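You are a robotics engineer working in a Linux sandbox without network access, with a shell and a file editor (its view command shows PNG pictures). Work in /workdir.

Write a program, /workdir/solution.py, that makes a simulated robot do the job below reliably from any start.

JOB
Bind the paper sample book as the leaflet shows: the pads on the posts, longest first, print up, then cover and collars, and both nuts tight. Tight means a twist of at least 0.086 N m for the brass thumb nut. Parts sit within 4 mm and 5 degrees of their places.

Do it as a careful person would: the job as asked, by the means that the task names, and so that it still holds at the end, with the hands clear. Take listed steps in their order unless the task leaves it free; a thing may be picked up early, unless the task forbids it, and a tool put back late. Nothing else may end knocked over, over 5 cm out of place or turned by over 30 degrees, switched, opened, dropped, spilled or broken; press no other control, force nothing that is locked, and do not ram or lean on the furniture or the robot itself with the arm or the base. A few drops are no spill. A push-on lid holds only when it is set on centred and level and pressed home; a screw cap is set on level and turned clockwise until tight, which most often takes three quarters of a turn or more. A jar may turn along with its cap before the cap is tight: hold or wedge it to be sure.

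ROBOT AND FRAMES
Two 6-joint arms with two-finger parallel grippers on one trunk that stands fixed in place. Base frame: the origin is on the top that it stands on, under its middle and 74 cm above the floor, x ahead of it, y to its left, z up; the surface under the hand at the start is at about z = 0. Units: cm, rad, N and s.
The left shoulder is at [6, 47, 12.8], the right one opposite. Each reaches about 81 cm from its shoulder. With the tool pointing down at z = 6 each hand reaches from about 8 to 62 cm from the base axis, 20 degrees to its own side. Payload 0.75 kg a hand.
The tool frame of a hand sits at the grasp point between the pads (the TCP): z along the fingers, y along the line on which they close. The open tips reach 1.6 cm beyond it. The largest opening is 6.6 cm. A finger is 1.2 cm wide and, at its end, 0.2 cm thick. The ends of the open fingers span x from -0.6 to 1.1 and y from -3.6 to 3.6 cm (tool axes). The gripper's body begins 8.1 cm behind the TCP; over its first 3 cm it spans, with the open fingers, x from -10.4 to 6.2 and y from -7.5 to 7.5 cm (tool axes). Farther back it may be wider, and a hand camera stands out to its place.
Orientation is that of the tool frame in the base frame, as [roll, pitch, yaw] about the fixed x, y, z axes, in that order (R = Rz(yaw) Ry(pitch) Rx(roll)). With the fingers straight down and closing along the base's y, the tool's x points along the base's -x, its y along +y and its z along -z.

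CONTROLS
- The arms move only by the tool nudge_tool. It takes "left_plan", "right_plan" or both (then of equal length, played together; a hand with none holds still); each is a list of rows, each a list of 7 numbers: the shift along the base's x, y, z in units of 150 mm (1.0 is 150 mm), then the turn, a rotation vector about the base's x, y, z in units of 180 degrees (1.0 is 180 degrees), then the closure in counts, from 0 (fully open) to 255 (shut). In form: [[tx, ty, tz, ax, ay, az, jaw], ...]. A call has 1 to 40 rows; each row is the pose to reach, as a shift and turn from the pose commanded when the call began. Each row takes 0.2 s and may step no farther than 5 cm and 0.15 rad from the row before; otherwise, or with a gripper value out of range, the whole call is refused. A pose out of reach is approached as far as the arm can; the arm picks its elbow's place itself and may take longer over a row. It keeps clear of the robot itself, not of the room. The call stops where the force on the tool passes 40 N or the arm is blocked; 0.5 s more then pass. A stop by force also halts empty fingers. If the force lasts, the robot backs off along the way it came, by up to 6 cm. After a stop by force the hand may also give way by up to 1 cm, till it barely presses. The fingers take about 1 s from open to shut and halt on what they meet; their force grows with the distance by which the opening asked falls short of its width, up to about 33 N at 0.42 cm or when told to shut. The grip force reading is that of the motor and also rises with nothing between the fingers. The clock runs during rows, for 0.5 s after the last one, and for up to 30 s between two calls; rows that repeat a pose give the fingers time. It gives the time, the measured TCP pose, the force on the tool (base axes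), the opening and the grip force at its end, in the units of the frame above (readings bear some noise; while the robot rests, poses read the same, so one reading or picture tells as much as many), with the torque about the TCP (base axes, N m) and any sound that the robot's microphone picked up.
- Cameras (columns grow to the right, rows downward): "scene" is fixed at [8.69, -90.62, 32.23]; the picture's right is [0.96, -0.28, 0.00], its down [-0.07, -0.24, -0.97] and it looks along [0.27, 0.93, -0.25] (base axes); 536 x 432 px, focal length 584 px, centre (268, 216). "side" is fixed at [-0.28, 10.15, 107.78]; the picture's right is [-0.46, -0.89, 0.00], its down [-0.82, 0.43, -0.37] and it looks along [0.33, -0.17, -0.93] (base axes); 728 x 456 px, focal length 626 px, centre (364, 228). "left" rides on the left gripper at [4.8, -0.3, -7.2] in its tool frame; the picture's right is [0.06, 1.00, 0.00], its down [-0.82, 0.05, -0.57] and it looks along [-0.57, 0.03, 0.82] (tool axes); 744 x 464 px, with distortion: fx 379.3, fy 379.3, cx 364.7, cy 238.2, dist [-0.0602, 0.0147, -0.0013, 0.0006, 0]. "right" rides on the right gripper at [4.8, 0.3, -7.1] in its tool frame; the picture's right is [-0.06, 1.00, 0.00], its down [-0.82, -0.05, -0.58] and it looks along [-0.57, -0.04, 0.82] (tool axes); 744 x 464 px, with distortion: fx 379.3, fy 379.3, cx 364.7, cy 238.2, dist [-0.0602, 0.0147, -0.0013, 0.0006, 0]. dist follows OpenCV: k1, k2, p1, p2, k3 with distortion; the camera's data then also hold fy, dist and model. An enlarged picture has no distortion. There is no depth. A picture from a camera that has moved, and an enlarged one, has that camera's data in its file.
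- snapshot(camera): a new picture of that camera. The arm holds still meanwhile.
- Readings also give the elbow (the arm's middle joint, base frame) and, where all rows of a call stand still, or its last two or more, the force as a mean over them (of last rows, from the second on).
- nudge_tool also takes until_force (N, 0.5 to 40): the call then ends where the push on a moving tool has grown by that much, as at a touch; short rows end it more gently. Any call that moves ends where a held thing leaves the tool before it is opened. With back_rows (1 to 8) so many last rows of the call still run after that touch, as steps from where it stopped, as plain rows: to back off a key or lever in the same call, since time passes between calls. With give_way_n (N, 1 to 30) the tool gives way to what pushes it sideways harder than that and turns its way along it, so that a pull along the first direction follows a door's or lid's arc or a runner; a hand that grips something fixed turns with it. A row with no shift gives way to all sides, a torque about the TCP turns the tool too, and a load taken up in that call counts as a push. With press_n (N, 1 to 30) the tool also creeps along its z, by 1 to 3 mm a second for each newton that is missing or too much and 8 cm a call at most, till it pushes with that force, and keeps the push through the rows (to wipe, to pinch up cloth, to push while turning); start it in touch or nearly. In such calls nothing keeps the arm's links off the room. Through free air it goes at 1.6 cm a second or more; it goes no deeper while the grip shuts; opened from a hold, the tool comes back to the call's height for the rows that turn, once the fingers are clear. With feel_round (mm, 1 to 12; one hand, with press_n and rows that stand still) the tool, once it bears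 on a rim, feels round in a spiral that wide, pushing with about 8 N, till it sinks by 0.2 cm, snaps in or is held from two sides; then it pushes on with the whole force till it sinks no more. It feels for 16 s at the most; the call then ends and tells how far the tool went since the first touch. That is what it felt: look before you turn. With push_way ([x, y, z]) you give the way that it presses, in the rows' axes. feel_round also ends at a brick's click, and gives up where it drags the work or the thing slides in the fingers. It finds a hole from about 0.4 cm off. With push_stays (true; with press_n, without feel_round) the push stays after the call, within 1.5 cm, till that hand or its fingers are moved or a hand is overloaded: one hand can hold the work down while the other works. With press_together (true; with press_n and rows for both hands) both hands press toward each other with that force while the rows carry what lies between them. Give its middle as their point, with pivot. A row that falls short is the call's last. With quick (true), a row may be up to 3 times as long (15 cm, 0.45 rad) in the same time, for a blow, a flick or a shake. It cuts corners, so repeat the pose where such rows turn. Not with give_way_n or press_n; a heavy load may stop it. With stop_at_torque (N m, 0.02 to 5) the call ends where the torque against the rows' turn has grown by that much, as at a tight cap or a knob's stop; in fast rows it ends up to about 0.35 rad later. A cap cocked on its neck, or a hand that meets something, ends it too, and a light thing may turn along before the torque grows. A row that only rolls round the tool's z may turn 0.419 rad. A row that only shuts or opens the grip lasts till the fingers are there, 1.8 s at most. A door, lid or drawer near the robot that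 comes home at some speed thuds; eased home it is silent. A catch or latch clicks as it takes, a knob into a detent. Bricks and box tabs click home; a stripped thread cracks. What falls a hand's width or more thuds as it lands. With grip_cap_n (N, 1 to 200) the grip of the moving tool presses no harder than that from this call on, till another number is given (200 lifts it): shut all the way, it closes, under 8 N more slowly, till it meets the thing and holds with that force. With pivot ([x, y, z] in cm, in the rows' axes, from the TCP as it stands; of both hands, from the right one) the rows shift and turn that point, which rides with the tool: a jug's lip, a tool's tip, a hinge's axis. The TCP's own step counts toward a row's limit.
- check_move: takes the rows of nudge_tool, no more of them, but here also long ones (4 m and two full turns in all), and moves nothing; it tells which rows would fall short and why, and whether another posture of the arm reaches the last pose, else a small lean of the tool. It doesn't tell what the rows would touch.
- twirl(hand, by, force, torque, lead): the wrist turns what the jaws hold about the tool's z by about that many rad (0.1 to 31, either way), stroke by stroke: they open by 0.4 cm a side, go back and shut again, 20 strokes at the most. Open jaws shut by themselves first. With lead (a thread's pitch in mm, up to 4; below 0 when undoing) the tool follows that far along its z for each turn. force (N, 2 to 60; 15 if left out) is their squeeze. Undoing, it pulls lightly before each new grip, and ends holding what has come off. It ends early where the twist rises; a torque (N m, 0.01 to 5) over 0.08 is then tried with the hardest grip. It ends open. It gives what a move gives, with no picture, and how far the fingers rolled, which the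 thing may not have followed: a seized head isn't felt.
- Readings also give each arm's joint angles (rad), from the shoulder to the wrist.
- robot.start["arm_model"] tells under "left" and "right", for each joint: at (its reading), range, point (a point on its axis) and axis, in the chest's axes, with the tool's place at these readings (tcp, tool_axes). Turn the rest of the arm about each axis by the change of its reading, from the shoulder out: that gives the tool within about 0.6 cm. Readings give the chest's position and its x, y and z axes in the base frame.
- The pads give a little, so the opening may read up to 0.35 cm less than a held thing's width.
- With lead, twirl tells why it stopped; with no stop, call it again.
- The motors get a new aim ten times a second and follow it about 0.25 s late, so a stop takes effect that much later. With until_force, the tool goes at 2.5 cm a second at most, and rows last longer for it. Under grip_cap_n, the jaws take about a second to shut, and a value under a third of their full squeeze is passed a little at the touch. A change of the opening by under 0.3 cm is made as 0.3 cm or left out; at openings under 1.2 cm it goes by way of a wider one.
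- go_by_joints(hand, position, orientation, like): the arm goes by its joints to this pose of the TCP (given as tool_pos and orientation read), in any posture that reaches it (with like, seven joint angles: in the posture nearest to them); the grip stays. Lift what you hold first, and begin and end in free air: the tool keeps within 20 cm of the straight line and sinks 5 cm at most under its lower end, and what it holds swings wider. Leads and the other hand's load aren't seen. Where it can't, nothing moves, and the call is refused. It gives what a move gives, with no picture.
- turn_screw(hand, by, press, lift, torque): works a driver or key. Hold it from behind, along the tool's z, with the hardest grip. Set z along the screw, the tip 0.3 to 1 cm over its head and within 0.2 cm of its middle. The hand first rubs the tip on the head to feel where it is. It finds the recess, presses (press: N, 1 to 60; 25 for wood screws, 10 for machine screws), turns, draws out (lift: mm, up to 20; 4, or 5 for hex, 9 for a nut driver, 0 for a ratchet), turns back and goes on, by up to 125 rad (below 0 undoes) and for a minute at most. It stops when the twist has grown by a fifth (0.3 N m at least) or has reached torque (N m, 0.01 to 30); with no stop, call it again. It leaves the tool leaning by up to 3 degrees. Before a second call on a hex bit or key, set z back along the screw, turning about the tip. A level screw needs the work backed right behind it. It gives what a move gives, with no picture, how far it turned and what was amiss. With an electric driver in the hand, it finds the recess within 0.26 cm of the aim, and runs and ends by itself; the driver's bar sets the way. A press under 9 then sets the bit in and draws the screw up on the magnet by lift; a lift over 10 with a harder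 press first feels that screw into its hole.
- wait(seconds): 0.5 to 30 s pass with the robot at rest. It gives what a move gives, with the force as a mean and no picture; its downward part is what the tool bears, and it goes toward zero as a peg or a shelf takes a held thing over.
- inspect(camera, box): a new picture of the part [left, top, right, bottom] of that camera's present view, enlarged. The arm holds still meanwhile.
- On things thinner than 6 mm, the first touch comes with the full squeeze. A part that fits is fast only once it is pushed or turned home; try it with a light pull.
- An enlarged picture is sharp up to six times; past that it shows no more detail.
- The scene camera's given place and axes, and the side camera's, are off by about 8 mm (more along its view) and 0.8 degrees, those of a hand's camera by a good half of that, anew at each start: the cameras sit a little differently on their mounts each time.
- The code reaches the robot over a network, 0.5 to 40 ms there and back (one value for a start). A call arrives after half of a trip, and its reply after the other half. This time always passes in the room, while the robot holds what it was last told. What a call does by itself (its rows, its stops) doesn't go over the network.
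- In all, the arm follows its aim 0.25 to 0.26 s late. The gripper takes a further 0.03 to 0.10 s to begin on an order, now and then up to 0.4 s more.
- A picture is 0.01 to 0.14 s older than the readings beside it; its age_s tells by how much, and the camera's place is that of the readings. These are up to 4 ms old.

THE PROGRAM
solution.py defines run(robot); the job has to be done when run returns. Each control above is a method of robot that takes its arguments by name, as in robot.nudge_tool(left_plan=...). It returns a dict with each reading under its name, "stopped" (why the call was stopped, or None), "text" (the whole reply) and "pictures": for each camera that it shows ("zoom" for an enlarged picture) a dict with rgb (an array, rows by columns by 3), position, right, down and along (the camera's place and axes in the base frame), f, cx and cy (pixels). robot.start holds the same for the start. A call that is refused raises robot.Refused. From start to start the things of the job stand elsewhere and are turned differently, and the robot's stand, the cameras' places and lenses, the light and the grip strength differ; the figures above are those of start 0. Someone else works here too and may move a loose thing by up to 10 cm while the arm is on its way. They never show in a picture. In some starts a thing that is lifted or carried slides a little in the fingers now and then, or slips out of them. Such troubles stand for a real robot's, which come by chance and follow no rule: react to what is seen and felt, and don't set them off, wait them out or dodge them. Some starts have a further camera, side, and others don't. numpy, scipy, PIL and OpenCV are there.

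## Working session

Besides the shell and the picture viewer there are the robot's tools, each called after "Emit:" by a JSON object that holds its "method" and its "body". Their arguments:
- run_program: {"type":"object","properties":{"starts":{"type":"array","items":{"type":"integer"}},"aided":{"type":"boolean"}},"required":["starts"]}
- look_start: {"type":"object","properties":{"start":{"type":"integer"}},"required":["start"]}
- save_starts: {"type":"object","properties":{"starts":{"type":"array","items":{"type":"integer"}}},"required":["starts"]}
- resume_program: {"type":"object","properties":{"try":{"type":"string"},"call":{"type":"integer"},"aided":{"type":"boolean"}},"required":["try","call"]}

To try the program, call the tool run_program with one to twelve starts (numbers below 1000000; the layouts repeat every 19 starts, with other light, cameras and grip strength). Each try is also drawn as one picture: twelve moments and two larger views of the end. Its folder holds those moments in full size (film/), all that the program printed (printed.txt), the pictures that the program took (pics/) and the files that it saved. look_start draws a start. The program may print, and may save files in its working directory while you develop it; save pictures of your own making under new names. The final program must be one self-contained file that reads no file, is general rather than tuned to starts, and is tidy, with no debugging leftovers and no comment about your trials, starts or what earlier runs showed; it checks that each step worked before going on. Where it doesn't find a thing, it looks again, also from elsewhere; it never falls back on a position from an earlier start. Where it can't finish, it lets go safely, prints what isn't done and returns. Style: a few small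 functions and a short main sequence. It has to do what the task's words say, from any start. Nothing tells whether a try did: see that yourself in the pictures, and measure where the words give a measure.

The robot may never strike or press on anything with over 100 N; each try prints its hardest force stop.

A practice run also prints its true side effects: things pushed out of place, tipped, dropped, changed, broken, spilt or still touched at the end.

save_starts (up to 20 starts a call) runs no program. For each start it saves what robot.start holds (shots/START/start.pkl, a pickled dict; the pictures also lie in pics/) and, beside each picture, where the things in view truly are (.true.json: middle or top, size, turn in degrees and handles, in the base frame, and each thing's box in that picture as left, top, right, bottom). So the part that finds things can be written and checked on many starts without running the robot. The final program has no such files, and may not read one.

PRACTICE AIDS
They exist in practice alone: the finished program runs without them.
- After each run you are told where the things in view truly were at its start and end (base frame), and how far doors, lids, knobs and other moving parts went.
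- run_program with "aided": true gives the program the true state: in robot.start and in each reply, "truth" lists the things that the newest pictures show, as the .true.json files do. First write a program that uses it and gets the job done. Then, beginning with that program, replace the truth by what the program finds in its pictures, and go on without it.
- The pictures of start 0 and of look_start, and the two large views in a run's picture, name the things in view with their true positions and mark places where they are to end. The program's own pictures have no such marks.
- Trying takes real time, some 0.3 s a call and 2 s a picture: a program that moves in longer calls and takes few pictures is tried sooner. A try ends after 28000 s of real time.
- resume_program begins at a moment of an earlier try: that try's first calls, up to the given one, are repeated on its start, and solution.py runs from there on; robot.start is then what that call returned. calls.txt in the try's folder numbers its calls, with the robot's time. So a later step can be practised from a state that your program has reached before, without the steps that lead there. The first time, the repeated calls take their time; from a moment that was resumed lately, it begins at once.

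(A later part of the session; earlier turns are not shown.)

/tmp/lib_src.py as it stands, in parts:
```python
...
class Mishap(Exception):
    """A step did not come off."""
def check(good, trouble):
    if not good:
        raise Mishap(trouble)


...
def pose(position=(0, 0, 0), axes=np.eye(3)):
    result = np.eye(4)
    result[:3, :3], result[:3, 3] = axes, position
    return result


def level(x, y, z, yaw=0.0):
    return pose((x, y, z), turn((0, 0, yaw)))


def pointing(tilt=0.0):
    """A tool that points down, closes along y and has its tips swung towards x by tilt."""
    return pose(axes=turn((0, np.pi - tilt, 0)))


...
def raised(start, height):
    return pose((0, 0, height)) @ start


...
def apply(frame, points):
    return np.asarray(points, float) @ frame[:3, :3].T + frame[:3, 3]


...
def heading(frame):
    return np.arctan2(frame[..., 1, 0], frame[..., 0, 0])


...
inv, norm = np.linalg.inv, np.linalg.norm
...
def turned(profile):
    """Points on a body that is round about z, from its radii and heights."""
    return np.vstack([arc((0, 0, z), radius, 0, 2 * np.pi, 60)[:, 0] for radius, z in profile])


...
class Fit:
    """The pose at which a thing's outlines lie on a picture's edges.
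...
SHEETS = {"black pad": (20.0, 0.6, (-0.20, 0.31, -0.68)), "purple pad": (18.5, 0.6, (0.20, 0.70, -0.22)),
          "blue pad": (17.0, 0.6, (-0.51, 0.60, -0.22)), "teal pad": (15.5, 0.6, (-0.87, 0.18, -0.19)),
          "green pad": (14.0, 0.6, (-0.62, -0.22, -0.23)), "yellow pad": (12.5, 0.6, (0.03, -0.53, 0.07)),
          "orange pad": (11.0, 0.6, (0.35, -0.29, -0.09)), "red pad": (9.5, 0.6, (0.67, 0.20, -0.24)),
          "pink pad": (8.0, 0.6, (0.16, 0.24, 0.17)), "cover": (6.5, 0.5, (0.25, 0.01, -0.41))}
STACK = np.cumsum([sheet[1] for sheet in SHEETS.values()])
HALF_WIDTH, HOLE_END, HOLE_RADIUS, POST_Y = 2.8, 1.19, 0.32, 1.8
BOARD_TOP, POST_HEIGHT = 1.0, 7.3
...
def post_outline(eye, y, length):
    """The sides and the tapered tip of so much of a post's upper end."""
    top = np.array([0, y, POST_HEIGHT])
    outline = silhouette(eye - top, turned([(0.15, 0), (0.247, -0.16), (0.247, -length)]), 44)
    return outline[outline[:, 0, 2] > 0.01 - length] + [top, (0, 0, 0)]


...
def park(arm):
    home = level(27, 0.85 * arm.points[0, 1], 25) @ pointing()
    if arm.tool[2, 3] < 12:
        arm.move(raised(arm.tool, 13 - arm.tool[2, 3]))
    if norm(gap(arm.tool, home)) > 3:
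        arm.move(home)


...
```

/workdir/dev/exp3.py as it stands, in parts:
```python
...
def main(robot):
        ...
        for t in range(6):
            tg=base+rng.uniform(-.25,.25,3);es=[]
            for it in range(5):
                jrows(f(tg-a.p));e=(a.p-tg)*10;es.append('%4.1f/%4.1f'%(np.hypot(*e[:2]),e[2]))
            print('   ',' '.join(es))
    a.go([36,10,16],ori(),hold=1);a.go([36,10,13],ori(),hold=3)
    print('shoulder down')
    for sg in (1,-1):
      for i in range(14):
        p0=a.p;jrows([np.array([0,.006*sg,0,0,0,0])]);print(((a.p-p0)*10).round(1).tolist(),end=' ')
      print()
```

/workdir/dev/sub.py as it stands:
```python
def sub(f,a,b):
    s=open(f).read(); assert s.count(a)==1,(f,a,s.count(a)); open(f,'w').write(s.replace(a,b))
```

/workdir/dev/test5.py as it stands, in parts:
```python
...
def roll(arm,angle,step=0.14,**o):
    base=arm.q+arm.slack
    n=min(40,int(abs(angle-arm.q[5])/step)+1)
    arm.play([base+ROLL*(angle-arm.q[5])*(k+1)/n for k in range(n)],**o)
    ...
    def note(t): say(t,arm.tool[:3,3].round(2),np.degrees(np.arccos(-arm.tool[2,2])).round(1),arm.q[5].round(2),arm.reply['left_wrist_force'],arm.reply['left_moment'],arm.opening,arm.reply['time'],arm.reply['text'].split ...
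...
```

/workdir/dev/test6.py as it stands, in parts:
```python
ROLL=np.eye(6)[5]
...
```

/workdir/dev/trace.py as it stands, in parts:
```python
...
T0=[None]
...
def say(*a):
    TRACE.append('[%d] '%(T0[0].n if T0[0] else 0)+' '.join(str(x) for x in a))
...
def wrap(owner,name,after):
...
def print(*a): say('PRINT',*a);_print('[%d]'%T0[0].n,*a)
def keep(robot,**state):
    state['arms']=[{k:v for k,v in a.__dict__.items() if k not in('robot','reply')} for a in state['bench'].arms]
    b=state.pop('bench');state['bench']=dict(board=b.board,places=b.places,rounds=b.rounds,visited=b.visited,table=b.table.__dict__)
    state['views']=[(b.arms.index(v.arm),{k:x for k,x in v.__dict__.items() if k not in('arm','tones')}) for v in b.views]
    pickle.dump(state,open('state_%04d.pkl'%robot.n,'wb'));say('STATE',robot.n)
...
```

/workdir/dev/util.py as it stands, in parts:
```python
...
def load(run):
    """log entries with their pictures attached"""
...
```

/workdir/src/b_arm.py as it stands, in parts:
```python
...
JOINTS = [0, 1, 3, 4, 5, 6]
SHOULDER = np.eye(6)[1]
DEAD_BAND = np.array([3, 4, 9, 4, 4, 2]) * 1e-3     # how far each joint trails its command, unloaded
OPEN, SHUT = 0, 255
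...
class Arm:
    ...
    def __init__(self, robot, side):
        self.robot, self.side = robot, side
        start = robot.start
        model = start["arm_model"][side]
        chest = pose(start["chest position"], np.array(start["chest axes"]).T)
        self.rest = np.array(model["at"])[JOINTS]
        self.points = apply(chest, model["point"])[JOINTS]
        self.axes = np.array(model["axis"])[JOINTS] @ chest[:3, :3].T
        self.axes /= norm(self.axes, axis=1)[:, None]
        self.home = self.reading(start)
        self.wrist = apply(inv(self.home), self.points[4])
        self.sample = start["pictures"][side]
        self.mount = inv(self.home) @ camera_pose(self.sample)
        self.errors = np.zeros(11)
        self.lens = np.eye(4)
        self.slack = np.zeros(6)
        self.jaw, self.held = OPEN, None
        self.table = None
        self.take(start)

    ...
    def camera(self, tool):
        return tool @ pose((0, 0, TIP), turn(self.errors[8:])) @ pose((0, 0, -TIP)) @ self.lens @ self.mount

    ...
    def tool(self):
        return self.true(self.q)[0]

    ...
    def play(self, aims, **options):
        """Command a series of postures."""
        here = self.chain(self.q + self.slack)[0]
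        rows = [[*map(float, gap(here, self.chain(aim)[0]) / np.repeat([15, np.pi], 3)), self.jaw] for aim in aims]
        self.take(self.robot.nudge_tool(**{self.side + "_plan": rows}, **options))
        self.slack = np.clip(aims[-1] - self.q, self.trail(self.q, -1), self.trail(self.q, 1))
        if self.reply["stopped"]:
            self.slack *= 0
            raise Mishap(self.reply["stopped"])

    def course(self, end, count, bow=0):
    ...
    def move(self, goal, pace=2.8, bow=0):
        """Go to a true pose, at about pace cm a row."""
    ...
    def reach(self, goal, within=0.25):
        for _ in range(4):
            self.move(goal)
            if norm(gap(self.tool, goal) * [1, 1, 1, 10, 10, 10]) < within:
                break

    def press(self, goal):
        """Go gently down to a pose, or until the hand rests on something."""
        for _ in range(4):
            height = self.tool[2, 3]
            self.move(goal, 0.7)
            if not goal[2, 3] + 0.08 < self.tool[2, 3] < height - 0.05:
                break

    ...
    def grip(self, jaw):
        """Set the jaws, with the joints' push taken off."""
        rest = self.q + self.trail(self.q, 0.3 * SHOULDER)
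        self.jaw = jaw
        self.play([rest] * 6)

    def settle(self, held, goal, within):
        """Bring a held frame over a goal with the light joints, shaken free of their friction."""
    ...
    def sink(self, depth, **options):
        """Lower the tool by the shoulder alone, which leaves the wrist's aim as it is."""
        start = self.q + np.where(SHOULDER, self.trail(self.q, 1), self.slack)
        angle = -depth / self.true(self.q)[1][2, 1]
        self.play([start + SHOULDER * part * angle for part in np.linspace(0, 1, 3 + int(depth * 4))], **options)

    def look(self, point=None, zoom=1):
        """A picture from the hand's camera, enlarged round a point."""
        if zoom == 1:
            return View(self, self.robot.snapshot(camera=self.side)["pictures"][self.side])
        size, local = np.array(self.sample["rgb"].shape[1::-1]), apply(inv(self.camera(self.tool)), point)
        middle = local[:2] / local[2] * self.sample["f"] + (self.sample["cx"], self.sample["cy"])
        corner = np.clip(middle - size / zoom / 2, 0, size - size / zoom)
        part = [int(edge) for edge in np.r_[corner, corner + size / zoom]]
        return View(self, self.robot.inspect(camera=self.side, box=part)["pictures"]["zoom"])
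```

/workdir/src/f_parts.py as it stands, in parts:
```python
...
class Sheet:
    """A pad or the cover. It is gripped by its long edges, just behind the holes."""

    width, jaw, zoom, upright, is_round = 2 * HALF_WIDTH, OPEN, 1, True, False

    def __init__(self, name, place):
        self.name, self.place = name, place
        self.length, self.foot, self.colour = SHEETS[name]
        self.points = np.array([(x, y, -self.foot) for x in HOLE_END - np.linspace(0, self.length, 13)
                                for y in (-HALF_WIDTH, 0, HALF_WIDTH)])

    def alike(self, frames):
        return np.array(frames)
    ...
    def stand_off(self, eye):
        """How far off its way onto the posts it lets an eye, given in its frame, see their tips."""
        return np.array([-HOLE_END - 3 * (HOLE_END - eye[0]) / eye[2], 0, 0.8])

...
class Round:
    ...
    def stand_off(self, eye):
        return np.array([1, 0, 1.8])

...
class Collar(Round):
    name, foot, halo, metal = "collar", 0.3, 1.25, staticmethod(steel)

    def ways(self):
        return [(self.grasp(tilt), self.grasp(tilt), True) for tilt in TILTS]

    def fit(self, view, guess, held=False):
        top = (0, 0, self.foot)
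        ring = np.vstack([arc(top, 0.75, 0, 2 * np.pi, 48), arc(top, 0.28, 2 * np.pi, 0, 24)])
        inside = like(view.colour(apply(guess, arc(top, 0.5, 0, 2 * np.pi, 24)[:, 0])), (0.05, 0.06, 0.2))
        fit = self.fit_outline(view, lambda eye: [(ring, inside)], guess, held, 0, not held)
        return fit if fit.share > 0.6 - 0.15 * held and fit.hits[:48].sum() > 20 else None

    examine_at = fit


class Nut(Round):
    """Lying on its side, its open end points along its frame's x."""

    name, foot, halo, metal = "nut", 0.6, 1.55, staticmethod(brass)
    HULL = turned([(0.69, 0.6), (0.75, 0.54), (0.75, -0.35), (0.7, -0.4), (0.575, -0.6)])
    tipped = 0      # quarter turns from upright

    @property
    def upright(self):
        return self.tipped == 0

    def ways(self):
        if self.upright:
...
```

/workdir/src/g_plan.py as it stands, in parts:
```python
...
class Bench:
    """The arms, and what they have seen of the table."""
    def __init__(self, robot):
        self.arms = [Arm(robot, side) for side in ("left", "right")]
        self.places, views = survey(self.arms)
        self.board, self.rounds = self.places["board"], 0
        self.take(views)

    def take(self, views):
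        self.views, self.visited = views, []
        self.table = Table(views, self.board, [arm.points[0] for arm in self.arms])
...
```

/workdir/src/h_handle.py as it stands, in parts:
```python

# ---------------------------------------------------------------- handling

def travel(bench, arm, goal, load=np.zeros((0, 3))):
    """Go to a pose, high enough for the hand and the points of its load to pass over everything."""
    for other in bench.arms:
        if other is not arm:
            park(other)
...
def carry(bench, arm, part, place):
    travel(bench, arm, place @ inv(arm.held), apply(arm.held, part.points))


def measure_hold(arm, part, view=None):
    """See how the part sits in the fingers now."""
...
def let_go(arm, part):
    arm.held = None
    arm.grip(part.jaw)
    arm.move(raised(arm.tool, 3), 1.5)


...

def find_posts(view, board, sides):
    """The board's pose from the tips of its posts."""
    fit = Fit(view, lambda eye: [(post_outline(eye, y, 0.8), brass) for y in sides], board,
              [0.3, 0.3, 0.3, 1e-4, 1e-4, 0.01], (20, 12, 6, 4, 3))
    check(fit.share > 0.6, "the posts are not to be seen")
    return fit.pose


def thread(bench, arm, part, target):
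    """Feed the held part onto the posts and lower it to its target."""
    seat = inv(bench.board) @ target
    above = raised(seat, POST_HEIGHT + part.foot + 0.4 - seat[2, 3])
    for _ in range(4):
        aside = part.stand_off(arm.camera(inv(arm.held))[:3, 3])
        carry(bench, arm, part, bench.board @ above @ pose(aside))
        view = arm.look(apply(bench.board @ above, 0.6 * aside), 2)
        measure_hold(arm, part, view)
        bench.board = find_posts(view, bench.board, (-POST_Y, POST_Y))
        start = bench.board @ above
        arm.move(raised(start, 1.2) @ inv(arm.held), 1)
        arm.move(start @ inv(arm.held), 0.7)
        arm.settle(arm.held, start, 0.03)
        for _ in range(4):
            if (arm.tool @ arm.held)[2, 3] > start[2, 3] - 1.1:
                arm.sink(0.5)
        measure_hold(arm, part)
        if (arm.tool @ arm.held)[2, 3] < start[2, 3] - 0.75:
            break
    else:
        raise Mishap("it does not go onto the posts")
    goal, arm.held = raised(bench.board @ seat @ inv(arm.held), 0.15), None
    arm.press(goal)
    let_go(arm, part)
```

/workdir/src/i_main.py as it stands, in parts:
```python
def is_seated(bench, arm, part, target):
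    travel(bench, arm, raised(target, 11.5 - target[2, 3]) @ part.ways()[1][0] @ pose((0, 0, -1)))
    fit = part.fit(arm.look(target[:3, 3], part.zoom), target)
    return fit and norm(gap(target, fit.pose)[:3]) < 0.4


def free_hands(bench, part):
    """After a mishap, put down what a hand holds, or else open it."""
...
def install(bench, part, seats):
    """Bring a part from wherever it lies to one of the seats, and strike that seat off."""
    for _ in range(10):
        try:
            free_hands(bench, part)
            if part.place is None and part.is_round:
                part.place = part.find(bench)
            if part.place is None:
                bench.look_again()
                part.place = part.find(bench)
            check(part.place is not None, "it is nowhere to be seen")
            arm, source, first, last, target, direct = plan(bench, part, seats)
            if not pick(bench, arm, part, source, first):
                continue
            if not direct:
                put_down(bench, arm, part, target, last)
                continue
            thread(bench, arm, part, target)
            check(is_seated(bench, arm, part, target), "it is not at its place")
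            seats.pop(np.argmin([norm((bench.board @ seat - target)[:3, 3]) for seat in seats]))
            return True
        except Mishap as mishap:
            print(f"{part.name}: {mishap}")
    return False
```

```bash
cd /workdir; cat dev/devlog.py dev/trace.py dev/test2.py dev/test3.py dev/test4.py dev/test5.py dev/test6.py dev/util.py dev/calls.py dev/sub.py mont.py
```

```text
import pickle, time
class Log:
    """dev wrapper: records calls and replies"""
    def __init__(s, robot):
        s._r=robot; s.log=[]; s.Refused=robot.Refused; s.start=robot.start; s.n=0
        s.log.append(dict(n=0,name='start',args={},rep=s._slim(robot.start)))
    def _slim(s,q):
        d={k:v for k,v in q.items() if k!='pictures'}
        d['pictures']={c:{k:v for k,v in p.items() if k!='rgb'} for c,p in q.get('pictures',{}).items()}
        return d
    def __getattr__(s,name):
        f=getattr(s._r,name)
        def g(**kw):
            s.n+=1
            q=f(**kw)
            s.log.append(dict(n=s.n,name=name,args=kw,rep=s._slim(q)))
            return q
        return g
    def note(s,tag,**kw):
        s.log.append(dict(n=s.n,name='note',tag=tag,args=kw,rep={}))
    def save(s):
        pickle.dump(s.log,open('log.pkl','wb'))

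import functools, os
T0=[None]
def fmt(g): return '%s %s'%((g[:3]*10).round(1),np.degrees(g[3:]).round(1))
TRACE=[]
def say(*a):
    TRACE.append('[%d] '%(T0[0].n if T0[0] else 0)+' '.join(str(x) for x in a))
FITS=[]
def dump(name,v,fits):
    FITS.append(dict(n=T0[0].n,name=name,side=v.arm.side,errors=v.arm.errors.copy(),lens=v.arm.lens,table=v.arm.table,guess=[f.guess for f in fits],pose=[f.pose for f in fits]))
    im=v.rgb[...,::-1].copy()
    for f in fits:
        for p,h,s in zip(v.pixels(apply(f.pose,f.points)),f.hits,f.shown):
            if s: cv2.circle(im,tuple(np.int32(np.clip(p,-999,9999)*16)),18,(0,255,0) if h else (0,0,255),-1,cv2.LINE_AA,4)
    cv2.imwrite('d%04d_%s.jpg'%(T0[0].n,name.replace(' ','')),im)
LAST=[None]
_fit=Fit.__init__
def fit_init(s,view,parts,guess,*a,**k):
    _fit(s,view,parts,guess,*a,**k);s.guess=guess;LAST[0]=s
Fit.__init__=fit_init
def wrap(owner,name,after):
    f=owner[name] if isinstance(owner,dict) else getattr(owner,name)
    @functools.wraps(f)
    def g(*a,**k):
        try: r=f(*a,**k)
        except Mishap as e:
            after(e,*a,**k);raise
        after(r,*a,**k);return r
    if isinstance(owner,dict): owner[name]=g
    else: setattr(owner,name,g)
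def fitnote(tag,ok,part_name):
    f=LAST[0];say(' ',tag,'ok' if ok else 'BAD','%.2f'%f.share,fmt(gap(f.guess,f.pose)),'at',f.pose[:3,3].round(2));dump(part_name+'_'+tag,f.view,[f])
def part_fit(r,part,view,guess,held=False):
    import sys as _s
    if _s._getframe(2).f_code.co_name!='examine_at': fitnote('held' if held else 'fit',r is not None,part.name)
for K in (Sheet,Collar,Nut): wrap(K,'fit',part_fit)
def ex(r,part,view):
    if r: LAST[0]=r;fitnote('examine%d'%getattr(part,'tipped',0),True,part.name)
    else: say('  examine none');dump(part.name+'_none',view,[])
wrap(Round,'examine',ex)
G=globals()
wrap(G,'find_posts',lambda r,*a:fitnote('posts',not isinstance(r,Mishap),'post'))
def planned(r,bench,part,seats):
    if isinstance(r,Mishap): return say('PLAN FAIL',part.name)
    arm,src,f,l,tg,direct=r
    say('PLAN',part.name,arm.side,'from',src[:3,3].round(1),np.degrees(heading(src)).round(),'tilt',np.degrees(np.arccos(-f[2,2])).round(),'to',tg[:3,3].round(1),np.degrees(heading(tg)).round(),direct)
wrap(G,'plan',planned)
wrap(Arm,'settle',lambda r,a,held,goal,w:say('  settle',r,fmt(gap(goal,a.tool@held))))
wrap(Arm,'press',lambda r,a,goal:say('  press',fmt(gap(goal,a.tool)),a.reply[a.side+'_wrist_force']))
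wrap(Arm,'sink',lambda r,a,*x,**k:say('  sink',a.tool[:3,3].round(2),a.reply[a.side+'_wrist_force']))
wrap(Arm,'grip',lambda r,a,j:say('  grip',j,a.opening,a.tool[:3,3].round(2)) if j==SHUT else None)
MOVES=[]
wrap(Arm,'move',lambda r,a,goal,*x,**k:MOVES.append((T0[0].n,*gap(goal,a.tool),goal[2,3])))
_print=print
def print(*a): say('PRINT',*a);_print('[%d]'%T0[0].n,*a)
def keep(robot,**state):
    state['arms']=[{k:v for k,v in a.__dict__.items() if k not in('robot','reply')} for a in state['bench'].arms]
    b=state.pop('bench');state['bench']=dict(board=b.board,places=b.places,rounds=b.rounds,visited=b.visited,table=b.table.__dict__)
    state['views']=[(b.arms.index(v.arm),{k:x for k,x in v.__dict__.items() if k not in('arm','tones')}) for v in b.views]
    pickle.dump(state,open('state_%04d.pkl'%robot.n,'wb'));say('STATE',robot.n)
def restore(robot,path):
    st=pickle.load(open(path,'rb'));b=Bench.__new__(Bench);b.__dict__.update(st['bench']);b.table=Table.__new__(Table);b.table.__dict__.update(st['bench']['table'])
    b.arms=[]
    for d in st['arms']:
        a=Arm.__new__(Arm);a.__dict__.update(d);a.robot=robot;a.slack=0*a.slack;a.take(robot.start);b.arms.append(a)
    b.views=[]
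    for i,d in st['views']:
        v=View.__new__(View);v.__dict__.update(d);v.arm=b.arms[i];v.tones=tones(cv2.GaussianBlur(v.rgb,(3,3),0));b.views.append(v)
    return b,st
_run=globals().get('run')
def run(robot):
    robot=T0[0]=Log(robot)
    try: (globals().get('main') or _run)(robot)
    finally:
        robot.save();np.save('moves.npy',MOVES);pickle.dump(FITS,open('fits.pkl','wb'));open('trace.txt','w').write('\n'.join(TRACE)+'\n')

def main(robot):
    robot.note('pic',what='survey')
    bench=Bench(robot)
    robot.note('cal',cal=[(a.errors.copy(),a.lens) for a in bench.arms],places=dict(bench.places));robot.note('pic',what='work')
    for name,top in zip(SHEETS,STACK):
        if not install(bench,Sheet(name,bench.places.get(name)),[pose((0,0,top))]): print('gave up',name);return
    keep(robot,bench=bench)
    print('sheets done')

def main(robot):
    bench,st=restore(robot,'/workdir/st40_sheets.pkl')
    seats=[pose((0,y,STACK[-1]+0.3)) for y in (-POST_Y,POST_Y)]
    for k in range(2):
        if not install(bench,Collar(),seats): print('gave up');return
    keep(robot,bench=bench)
    print('collars done')

def main(robot):
    bench,st=restore(robot,'/workdir/st40_collars.pkl')
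    seats=[pose((0,y,STACK[-1]+1.2)) for y in (-POST_Y,POST_Y)]
    part=Nut();part.place=level(29.7,0.6,0.6)
    arm, source, first, last, target, direct = plan(bench, part, seats)
    assert pick(bench, arm, part, source, first)
    seat = inv(bench.board) @ target
    above = raised(seat, POST_HEIGHT + part.foot + 0.4 - seat[2, 3])
    aside = part.stand_off(arm.camera(inv(arm.held))[:3, 3])
    carry(bench, arm, part, bench.board @ above @ pose(aside))
    view = arm.look(apply(bench.board @ above, 0.6 * aside), 2)
    measure_hold(arm, part, view)
    bench.board = find_posts(view, bench.board, (-POST_Y, POST_Y))
    start = bench.board @ above
    arm.move(raised(start, 1.2) @ inv(arm.held), 1)
    arm.move(start @ inv(arm.held), 0.7)
    arm.settle(arm.held, start, 0.03)
    say('held',arm.held.round(3))
    keep(robot,bench=bench)
    for k in range(4):
        arm.sink(0.3)
        say('nut',(arm.tool@arm.held)[:3,3].round(2))
    measure_hold(arm,part)
    keep(robot,bench=bench)

ROLL=np.eye(6)[5]
def roll(arm,angle,step=0.14,**o):
    base=arm.q+arm.slack
    n=min(40,int(abs(angle-arm.q[5])/step)+1)
    arm.play([base+ROLL*(angle-arm.q[5])*(k+1)/n for k in range(n)],**o)
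def main(robot):
    bench,st=restore(robot,'/workdir/st40_nut.pkl')
    arm=bench.arms[0];part=Nut();place=arm.tool@arm.held;arm.slack=arm.trail(arm.q,1)*SHOULDER
    def note(t): say(t,arm.tool[:3,3].round(2),np.degrees(np.arccos(-arm.tool[2,2])).round(1),arm.q[5].round(2),arm.reply['left_wrist_force'],arm.reply['left_moment'],arm.opening,arm.reply['time'],arm.reply['text'].split('chest axes')[1].split('\n')[1:])
    for k in range(8):
        try: roll(arm,-2.7,stop_at_torque=0.1)
        except Mishap as m:
            note('STOP');keep(robot,bench=bench,place=place);break
        note('turned')
        arm.grip(150);note('open')
        f=part.fit(arm.look(place[:3,3],3),place)
        if f: place=raised(place,f.pose[2,3]-place[2,3])
        roll(arm,2.7);note('back')
        goal=level(*place[:3,3],heading(arm.tool)+np.pi)@pointing()@pose((0,0,-1.25))
        arm.reach(goal,0.2);note('centred')
        arm.grip(SHUT);note('shut')

ROLL=np.eye(6)[5]
def main(robot):
    bench,st=restore(robot,'/workdir/st40_tight.pkl')
    arm=bench.arms[0];part=Nut();place=st['place']
    for k in range(24):
        z=arm.chain(arm.q)[0][:3,2]*0.035/np.pi;m=[]
        for j in range(4):
            arm.take(robot.nudge_tool(left_plan=[[0,0,0,*z,255]]));m.append(arm.reply['left_moment'])
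        say(k,arm.q[5].round(2),np.round(np.array(m)@arm.chain(arm.q)[0][:3,2]*-1,2),np.mean(np.array(m)@arm.chain(arm.q)[0][:3,2]*-1).round(3))
    arm.grip(150);arm.move(raised(arm.tool,3))
    part.fit(arm.look(place[:3,3],3),place)
import numpy as np, pickle, cv2, glob, json, os, sys
sys.path.insert(0,'/workdir')
np.set_printoptions(precision=3,suppress=True,linewidth=200)
from mont import montage
def load(run):
    """log entries with their pictures attached"""
    L=pickle.load(open(run+'/log.pkl','rb'))
    files=sorted((f for f in glob.glob(run+'/pics/*.png') if not os.path.basename(f).startswith('000')),key=lambda f:int(os.path.basename(f).split('_')[0]))
    total=sum(len(e['rep'].get('pictures',{})) for e in L[1:]); files=files[max(len(files)-total,0):]
    k=0; last=L[0]['rep']; out=[]; note={}
    for e in L[1:]:
        if e['name']=='note' and e['tag']=='pic': note=e['args']
        if 'left_tool_pos' in e['rep']: last=e['rep']
        for c,p in e['rep'].get('pictures',{}).items():
            if k>=len(files): break
            assert c in files[k],(c,files[k])
            out.append(dict(n=e['n'],cam=e['args'].get('camera'),kind=c,file=files[k],meta=p,read=last,note=note)); k+=1
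    return L,out
def pic(e):
    p=dict(e['meta']); p['rgb']=cv2.imread(e['file'])[:,:,::-1].copy(); return p
class Fake:
    def __init__(s,L,run=None):
        s.start=dict(L[0]['rep'])
        if run:
            s.start['pictures']={c:dict(p,rgb=cv2.imread(f'{run}/pics/000_{c}.png')[:,:,::-1].copy()) for c,p in s.start['pictures'].items()}
def lib(*names):
    import types
    m=types.ModuleType('S'); src=''.join(open(f).read() for f in sorted(glob.glob('/workdir/src/*.py')) if not names or os.path.basename(f)[0] in names)
    open('/tmp/lib_src.py','w').write(src)
    exec(compile(src,'/tmp/lib_src.py','exec'),m.__dict__); return m
def views(S,run,side,kinds=None):
    L,P=load(run); a=S.Arm(Fake(L),side); out=[]
    for e in P:
        if e['cam']!=side or (kinds and e['note'].get('what') not in kinds): continue
        a.take(e['read']); v=S.View(a,pic(e)); v.e=e; v.note=e['note']; out.append(v)
    sv=[v for v in out if v.note.get('what')=='survey']
    if sv: a.table=np.median(np.concatenate([S.tones(v.rgb[5:150:3,::3]).reshape(-1,3) for v in sv]),0)
    return L,a,out
def draw(S,v,fits,k=1,mask=True):
    im=cv2.resize(v.rgb[...,::-1],None,fx=k,fy=k,interpolation=cv2.INTER_CUBIC)
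    if mask:
        c,_=cv2.findContours(cv2.resize(v.hidden,None,fx=k,fy=k),cv2.RETR_LIST,cv2.CHAIN_APPROX_NONE);cv2.drawContours(im,c,-1,(255,0,0),1)
    for f in fits:
        for p,h,s in zip(v.pixels(S.apply(f.pose,f.points)),f.hits,f.shown):
            if s: cv2.circle(im,tuple(np.int32(((p+.5)*k-.5)*16)),20,(0,255,0) if h else (0,0,255),-1,cv2.LINE_AA,4)
    return im
def calibrated(S,run,kinds=None):
    CAL=pickle.load(open('/workdir/cal.pkl','rb'));arms=[];VV=[]
    for side,(e,l) in zip(('left','right'),CAL[run][0]):
        L,a,V=views(S,run,side,kinds);a.errors,a.lens=e,l;arms.append(a);VV+=V
    for v in VV:v.place()
    return L,arms,VV,CAL[run][1]
def surveyed(S,run,kinds=None):
    """arms and views of a run that noted its calibration"""
    L,P=load(run);note=[e for e in L if e.get('tag')=='cal'][0]['args'];F=Fake(L,run)
    arms=[S.Arm(F,s) for s in ('left','right')]
    for a,(e,l) in zip(arms,note['cal']):a.errors,a.lens=e,l
    V=[]
    for e in P:
        if kinds and e['note'].get('what') not in kinds: continue
        a=arms[e['cam']=='right'];a.take(e['read']);v=S.View(a,pic(e));v.e=e;v.note=e['note'];V.append(v)
    for a in arms: a.table=np.median(np.concatenate([S.tones(v.rgb[5:150:3,::3]).reshape(-1,3) for v in V if v.note.get('what')=='survey' and v.arm is a]),0)
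    return L,arms,V,note['places']
def fits(S,run,want=''):
    """(entry, view) for each fit noted in a run"""
    L,P=load(run);F=Fake(L);P={e['n']:e for e in P};out=[];arms={}
    F=Fake(pickle.load(open(sorted(glob.glob('/workdir/runs/*_'+run.split('_')[-1]+'/log.pkl'))[0],'rb')))
    for e in pickle.load(open(run+'/fits.pkl','rb')):
        if want not in e['name'] or e['n'] not in P: continue
        a=S.Arm(F,e['side']);a.errors,a.lens,a.table=e['errors'],e['lens'],e['table'];a.take(P[e['n']]['read'])
        out.append((e,S.View(a,pic(P[e['n']]))))
    return out
import pickle,sys,numpy as np
run,side,a,b=sys.argv[1],sys.argv[2],int(sys.argv[3]),int(sys.argv[4])
for e in pickle.load(open(run+'/log.pkl','rb')):
    r=e['rep']
    if a<=e['n']<=b and e['name']!='note':
        p=e['args'].get(side+'_plan')
        s='' if p is None else '%2d rows %s'%(len(p),(np.array(p[-1][:6])*[15,15,15,180,180,180]).round(1))
        print(e['n'],e['name'][:5],s,r.get(side+'_tool_pos'),r.get(side+'_wrist_force'),r.get(side+'_opening'),np.round(r.get(side+'_joint angles',[]),2) if len(sys.argv)>5 else '',(r.get('stopped') or '')[:50])
def sub(f,a,b):
    s=open(f).read(); assert s.count(a)==1,(f,a,s.count(a)); open(f,'w').write(s.replace(a,b))
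import sys,cv2,numpy as np
def montage(ims,cols=2,out='v.png',w=None,labels=None):
    if w: ims=[cv2.resize(i,(w,int(i.shape[0]*w/i.shape[1])),interpolation=cv2.INTER_AREA) for i in ims]
    H=max(i.shape[0] for i in ims);W=max(i.shape[1] for i in ims)
    rows=(len(ims)+cols-1)//cols
    M=np.zeros((rows*H,cols*W,3),np.uint8)
    for k,i in enumerate(ims):
        y,x=(k//cols)*H,(k%cols)*W
        M[y:y+i.shape[0],x:x+i.shape[1]]=i
        if labels: cv2.putText(M,str(labels[k]),(x+4,y+16),0,0.5,(0,255,255),1)
    cv2.imwrite(out,M)
if __name__=='__main__':
    a=sys.argv[1:]
    cols=int(a[0]); w=int(a[1])
    montage([cv2.imread(f) for f in a[2:]],cols,w=w or None,labels=[f.split('/')[-1][:-4] for f in a[2:]])
```

View /workdir/start0/pics/000_side.png

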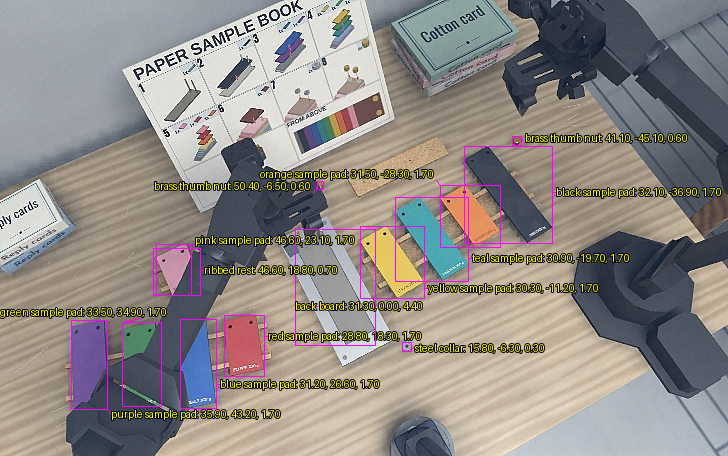

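```bash
cd /workdir; cp -r src src_v3; python - <<'E'
import pickle,glob
s=pickle.load(open(sorted(glob.glob('shots/*/start.pkl'))[0],'rb'))
print(s['arm_model']['left']['range'])
E
cat runs/018_start40/trace.txt | cut -c1-200 | tail -22; cut -c1-170 runs/020_start40/trace.txt | tail -12; ls runs/020_start40 | grep -v jpg
```

```text
[[-3.05433, 3.05433], [-1.81514, 1.22173], [0.0, 0.0], [0.03491, 3.10669], [-3.05433, 3.05433], [-1.8326, 2.19911], [-3.05433, 3.05433]]
[6]   fit ok 1.00 [-0.5 -0.2 -0.4] [ 0. -0. -0.] at [29.78  0.41  0.79]
[8]   press [ 0.1  1.6 -1.6] [0.1 0.  0. ] [1.4, -1.2, 8.5]
[9]   grip 255 1.38 [29.84  0.55  1.62]
[11]   held ok 1.00 [ 0.6  1.4 -0.1] [-0.7 -0.7 -0. ] at [29.83  0.49  4.77]
[15]   held ok 0.93 [ 0.1 -0.  -0.1] [ 0.2  0.1 -0. ] at [41.62 11.82 11.18]
[15]   posts ok 0.96 [ 0.2 -0.1 -0. ] [ 0.  0. -0.] at [40.64  9.95  1.02]
[19]   settle True [-0.1 -0.  -0.1] [ 0.2 -0.  -0.1]
[19] held [[-1.    -0.002  0.015 -0.014]
 [-0.002  1.     0.008 -0.002]
 [-0.015  0.008 -1.     0.85 ]
 [ 0.     0.     0.     1.   ]]
[19] STATE 19
[20]   sink [40.63 11.72  9.96] [0.0, -0.4, 2.0]
[20] nut [40.63 11.72  9.11]
[21]   sink [40.67 11.71  9.8 ] [1.7, -0.9, 3.2]
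[21] nut [40.67 11.71  8.95]
[22]   sink [40.61 11.72  9.49] [-0.8, 1.2, 4.7]
[22] nut [40.61 11.73  8.64]
[23]   sink [40.62 11.71  9.49] [-4.8, 3.1, 6.0]
[23] nut [40.62 11.72  8.64]
[24]   held ok 0.97 [-0.2  0.1  0.1] [-0.2 -0.3 -0. ] at [40.6  11.74  8.66]
[24] STATE 24
[43] centred [40.63 11.76  9.54] 0.2 2.68 [7.2, -7.6, 0.3] [0.08, 0.12, 0.02] 2.67 912.3 []
[44]   grip 255 1.38 [40.56 11.72  9.44]
[44] shut [40.56 11.72  9.44] 0.2 2.68 [-2.2, 0.8, 0.9] [0.01, -0.07, -0.04] 1.38 914.0 []
[45] turned [40.52 11.68  9.4 ] 1.1 -2.69 [1.6, -4.0, 4.8] [0.17, 0.09, 0.04] 1.35 922.8 []
[46] open [40.72 11.64  9.47] 1.2 -2.69 [-5.4, 4.9, -2.1] [-0.08, -0.15, 0.01] 2.75 924.5 []
[47]   fit ok 0.75 [ 0.   0.2 -0.6] [ 0. -0.  0.] at [40.6  11.73  8.19]
[48] back [40.7  11.58  8.85] 1.4 2.68 [0.2, 1.0, -1.3] [-0.08, -0.15, -0.03] 2.75 932.9 []
[50] centred [40.71 11.78  9.43] 0.0 2.69 [7.5, -7.2, -0.1] [0.02, 0.09, 0.0] 2.75 935.2 []
[51]   grip 255 1.4 [40.59 11.73  9.37]
[51] shut [40.59 11.73  9.37] 0.2 2.68 [-2.9, 2.0, 0.0] [-0.09, -0.09, 0.0] 1.4 937.0 []
[52] STOP [40.61 11.69  9.48] 1.4 0.03 [2.6, -2.8, -0.3] [0.23, 0.08, -0.13] 1.4 945.0 ['stopped in row 20 (left hand): the torque grew by the amount asked; the commanded
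[52] STATE 52
calls.txt
film
film.png
fits.pkl
log.pkl
moves.npy
pics
printed.txt
solution.py
state_0052.pkl
trace.txt
```

```bash
cd /workdir; python - <<'E'
import sys; sys.path.insert(0,'dev')
from sub import sub
sub('src/f_parts.py',"turned([(0.69, 0.6), (0.75, 0.54), (0.75, -0.35), (0.7, -0.4), (0.575, -0.6)])","turned([(0.685, 0.6), (0.765, 0.52), (0.765, -0.35), (0.715, -0.4), (0.575, -0.6)])")
sub('src/b_arm.py',"SHOULDER = np.eye(6)[1]\n","SHOULDER, ROLL = np.eye(6)[[1, 5]]\n")
sub('src/b_arm.py','''        if self.reply["stopped"]:
            self.slack *= 0
            raise Mishap(self.reply["stopped"])
''','''        if self.reply["stopped"]:
            self.slack *= 0
            check("torque" in self.reply["stopped"], self.reply["stopped"])
''')
sub('src/b_arm.py','''    def look(self, point=None, zoom=1):''','''    def roll(self, angle, **options):
        """Turn the last joint alone to an angle. With the tool pointing down, less is clockwise."""
        start, change = self.q + self.slack, ROLL * (angle - self.q[5])
        count = min(int(norm(change) / 0.14) + 1, 40)
        self.play([start + part * change for part in np.linspace(0, 1, count + 1)[1:]], **options)

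    def twist(self):
        """The torque that it takes to turn the tool on clockwise, as a mean over a few small steps."""
        torques = []
        for _ in range(6):
            self.play([self.q + self.slack - 0.035 * ROLL])
            torques.append(-self.tool[:3, 2] @ self.reply[self.side + "_moment"])
        return np.mean(torques)

    def look(self, point=None, zoom=1):''')
sub('src/b_arm.py',"        self.table = None\n","        self.table = self.board = None\n")
sub('src/g_plan.py','''        self.board, self.rounds = self.places["board"], 0
''','''        self.board, self.rounds = self.places["board"], 0
        self.bare = [-POST_Y, POST_Y]
        for arm in self.arms:
            arm.board = self.board
''')
sub('src/f_parts.py','''    width, jaw, zoom, upright, is_round = 2 * HALF_WIDTH, OPEN, 1, True, False
''','''    width, jaw, zoom, entry, upright, is_round = 2 * HALF_WIDTH, OPEN, 1, 0.35, True, False
''')
sub('src/f_parts.py','''    name, foot, halo, metal = "collar", 0.3, 1.25, staticmethod(steel)''','''    name, foot, entry, halo, metal = "collar", 0.3, 0.35, 1.25, staticmethod(steel)''')
sub('src/f_parts.py','''    name, foot, halo, metal = "nut", 0.6, 1.55, staticmethod(brass)''','''    name, foot, entry, halo, metal = "nut", 0.6, 0.13, 1.55, staticmethod(brass)''')
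s=open('src/h_handle.py').read()
s=s[:s.index('def find_posts')]+'''def find_posts(view, board, sides):
    """The board's pose from the tips of its posts. One post alone tells nothing of its height."""
    fit = Fit(view, lambda eye: [(post_outline(eye, y, 0.8), brass) for y in sides], board,
              [0.3, 0.3, (0.02, 0.3)[len(sides) - 1], 1e-4, 1e-4, (1e-4, 0.01)[len(sides) - 1]], (20, 12, 6, 4, 3))
    check(fit.share > 0.6, "the posts are not to be seen")
    return fit.pose


def thread(bench, arm, part, seat):
    """Feed the held part onto the tips of the posts."""
    above = raised(seat, POST_HEIGHT + part.foot + 0.4 - seat[2, 3])
    for _ in range(4):
        aside = part.stand_off(arm.camera(inv(arm.held))[:3, 3])
        carry(bench, arm, part, arm.board @ above @ pose(aside))
        view = arm.look(apply(arm.board @ above, 0.6 * aside), 2)
        measure_hold(arm, part, view)
        arm.board = find_posts(view, arm.board, bench.bare)
        start = arm.board @ above
        tips = start[2, 3] - 0.4
        arm.move(raised(start, 1.2) @ inv(arm.held), 1)
        arm.move(start @ inv(arm.held), 0.7)
        arm.settle(arm.held, start, 0.04)
        for _ in range(4):
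            if (arm.tool @ arm.held)[2, 3] > tips - 2 * part.entry:
                arm.sink(0.5)
        measure_hold(arm, part)
        if (arm.tool @ arm.held)[2, 3] < tips - part.entry:
            return
    raise Mishap("it does not go onto the posts")


def slide_down(arm, part, seat):
    goal, arm.held = raised(arm.board @ seat @ inv(arm.held), 0.15), None
    arm.press(goal)
    let_go(arm, part)


def tighten(arm, nut, place):
    """Turn a nut that stands on its post clockwise, stroke by stroke, till it is tight."""
    for _ in range(16):
        arm.roll(-STROKE, stop_at_torque=0.1)
        twist = arm.twist() if place[2, 3] < NUT_DOWN else 0
        arm.held = None
        arm.grip(nut.jaw)
        fit = nut.fit(arm.look(place[:3, 3], nut.zoom), place)
        place = raised(place, fit.pose[2, 3] - place[2, 3] if fit else -0.06)
        if twist > TIGHT:
            return
        arm.roll(STROKE)
        arm.reach(level(*place[:3, 3], heading(arm.tool) + np.pi) @ pointing() @ pose((0, 0, -1.25)), 0.2)
        arm.grip(SHUT)
        check(abs(arm.opening - nut.width) < 0.3, "it is not on its post")
    raise Mishap("it does not get tight")
'''
s=s.replace('''# ---------------------------------------------------------------- handling

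''','''# ---------------------------------------------------------------- handling

STROKE, TIGHT, NUT_DOWN = 2.7, 0.12, 8.35


''')
open('src/h_handle.py','w').write(s)
s=open('src/i_main.py').read()
s=s.replace('''            thread(bench, arm, part, target)
            check(is_seated(bench, arm, part, target), "it is not at its place")
            seats.pop(np.argmin([norm((bench.board @ seat - target)[:3, 3]) for seat in seats]))
            return True
        except Mishap as mishap:''','''            seat = inv(bench.board) @ target
            thread(bench, arm, part, seat)
            if part.name == "nut":
                tighten(arm, part, level(*apply(arm.board, seat[:3, 3])[:2], (arm.tool @ arm.held)[2, 3]))
                arm.move(raised(arm.tool, 3), 1.5)
                bench.bare = [y for y in bench.bare if abs(y - seat[1, 3]) > 1]
            else:
                slide_down(arm, part, seat)
                check(is_seated(bench, arm, part, arm.board @ seat), "it is not at its place")
            seats.pop(np.argmin([norm((seat - other)[:3, 3]) for other in seats]))
            return True
        except (Mishap, bench.arms[0].robot.Refused) as mishap:''').replace("range(10)","range(14)")
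s+='''

def run(robot):
    bench = Bench(robot)
    jobs = [(Sheet(name, bench.places.get(name)), [pose((0, 0, top))]) for name, top in zip(SHEETS, STACK)]
    for kind, height in ((Collar, 0.3), (Nut, 1.2)):
        seats = [pose((0, y, STACK[-1] + height)) for y in (-POST_Y, POST_Y)]
        jobs += [(kind(), seats), (kind(), seats)]
    while jobs and install(bench, *jobs[0]):
        jobs.pop(0)
    if jobs:
        free_hands(bench, jobs[0][0])
    for arm in bench.arms:
        park(arm)
    print("Not done: " + ", ".join(part.name for part, _ in jobs) if jobs else "The book is bound.")
'''
open('src/i_main.py','w').write(s)
s=open('dev/trace.py').read()
s=s.replace("MOVES=[]\n",'''wrap(Arm,'twist',lambda r,a:say('  twist',r if isinstance(r,Mishap) else round(r,3),'q5 %.2f'%a.q[5]))
wrap(Arm,'roll',lambda r,a,x,**k:say('  roll',a.q[5].round(2),a.tool[:3,3].round(2),a.reply[a.side+'_wrist_force'],a.reply[a.side+'_moment'],'STOP'*bool(a.reply['stopped'])))
_survey=survey
def survey(arms):
    T0[0].note('pic',what='survey');r=_survey(arms)
    T0[0].note('cal',cal=[(a.errors.copy(),a.lens) for a in arms],places=dict(r[0]));T0[0].note('pic',what='work');return r
_install=install
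def install(bench,part,seats):
    if part.is_round and not globals().get('main'): keep(T0[0],bench=bench,seats=list(seats),name=part.name)
    return _install(bench,part,seats)
MOVES=[]
''')
s=s.replace("visited=b.visited,","visited=b.visited,bare=b.bare,")
s=s.replace("state['views']=[(b.arms.index(v.arm),{k:x for k,x in v.__dict__.items() if k not in('arm','tones')}) for v in b.views]","state['views']=[(b.arms.index(v.arm),{k:x for k,x in v.__dict__.items() if k not in('arm','tones')}) for v in b.views]")
open('dev/trace.py','w').write(s)
E
./mk.sh; ls -la st40*; df -h . | tail -1; du -sh runs/014_start40; nproc
```

```text
-rw-r--r-- 1 agent agent 20493071 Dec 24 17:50 st40_collars.pkl
-rw-r--r-- 1 agent agent 20493267 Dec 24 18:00 st40_nut.pkl
-rw-r--r-- 1 agent agent 20492934 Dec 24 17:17 st40_sheets.pkl
-rw-r--r-- 1 agent agent 20493469 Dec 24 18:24 st40_tight.pkl
/dev/vda        252G  2.4G   79G   3% /
75M	runs/014_start40
2
```

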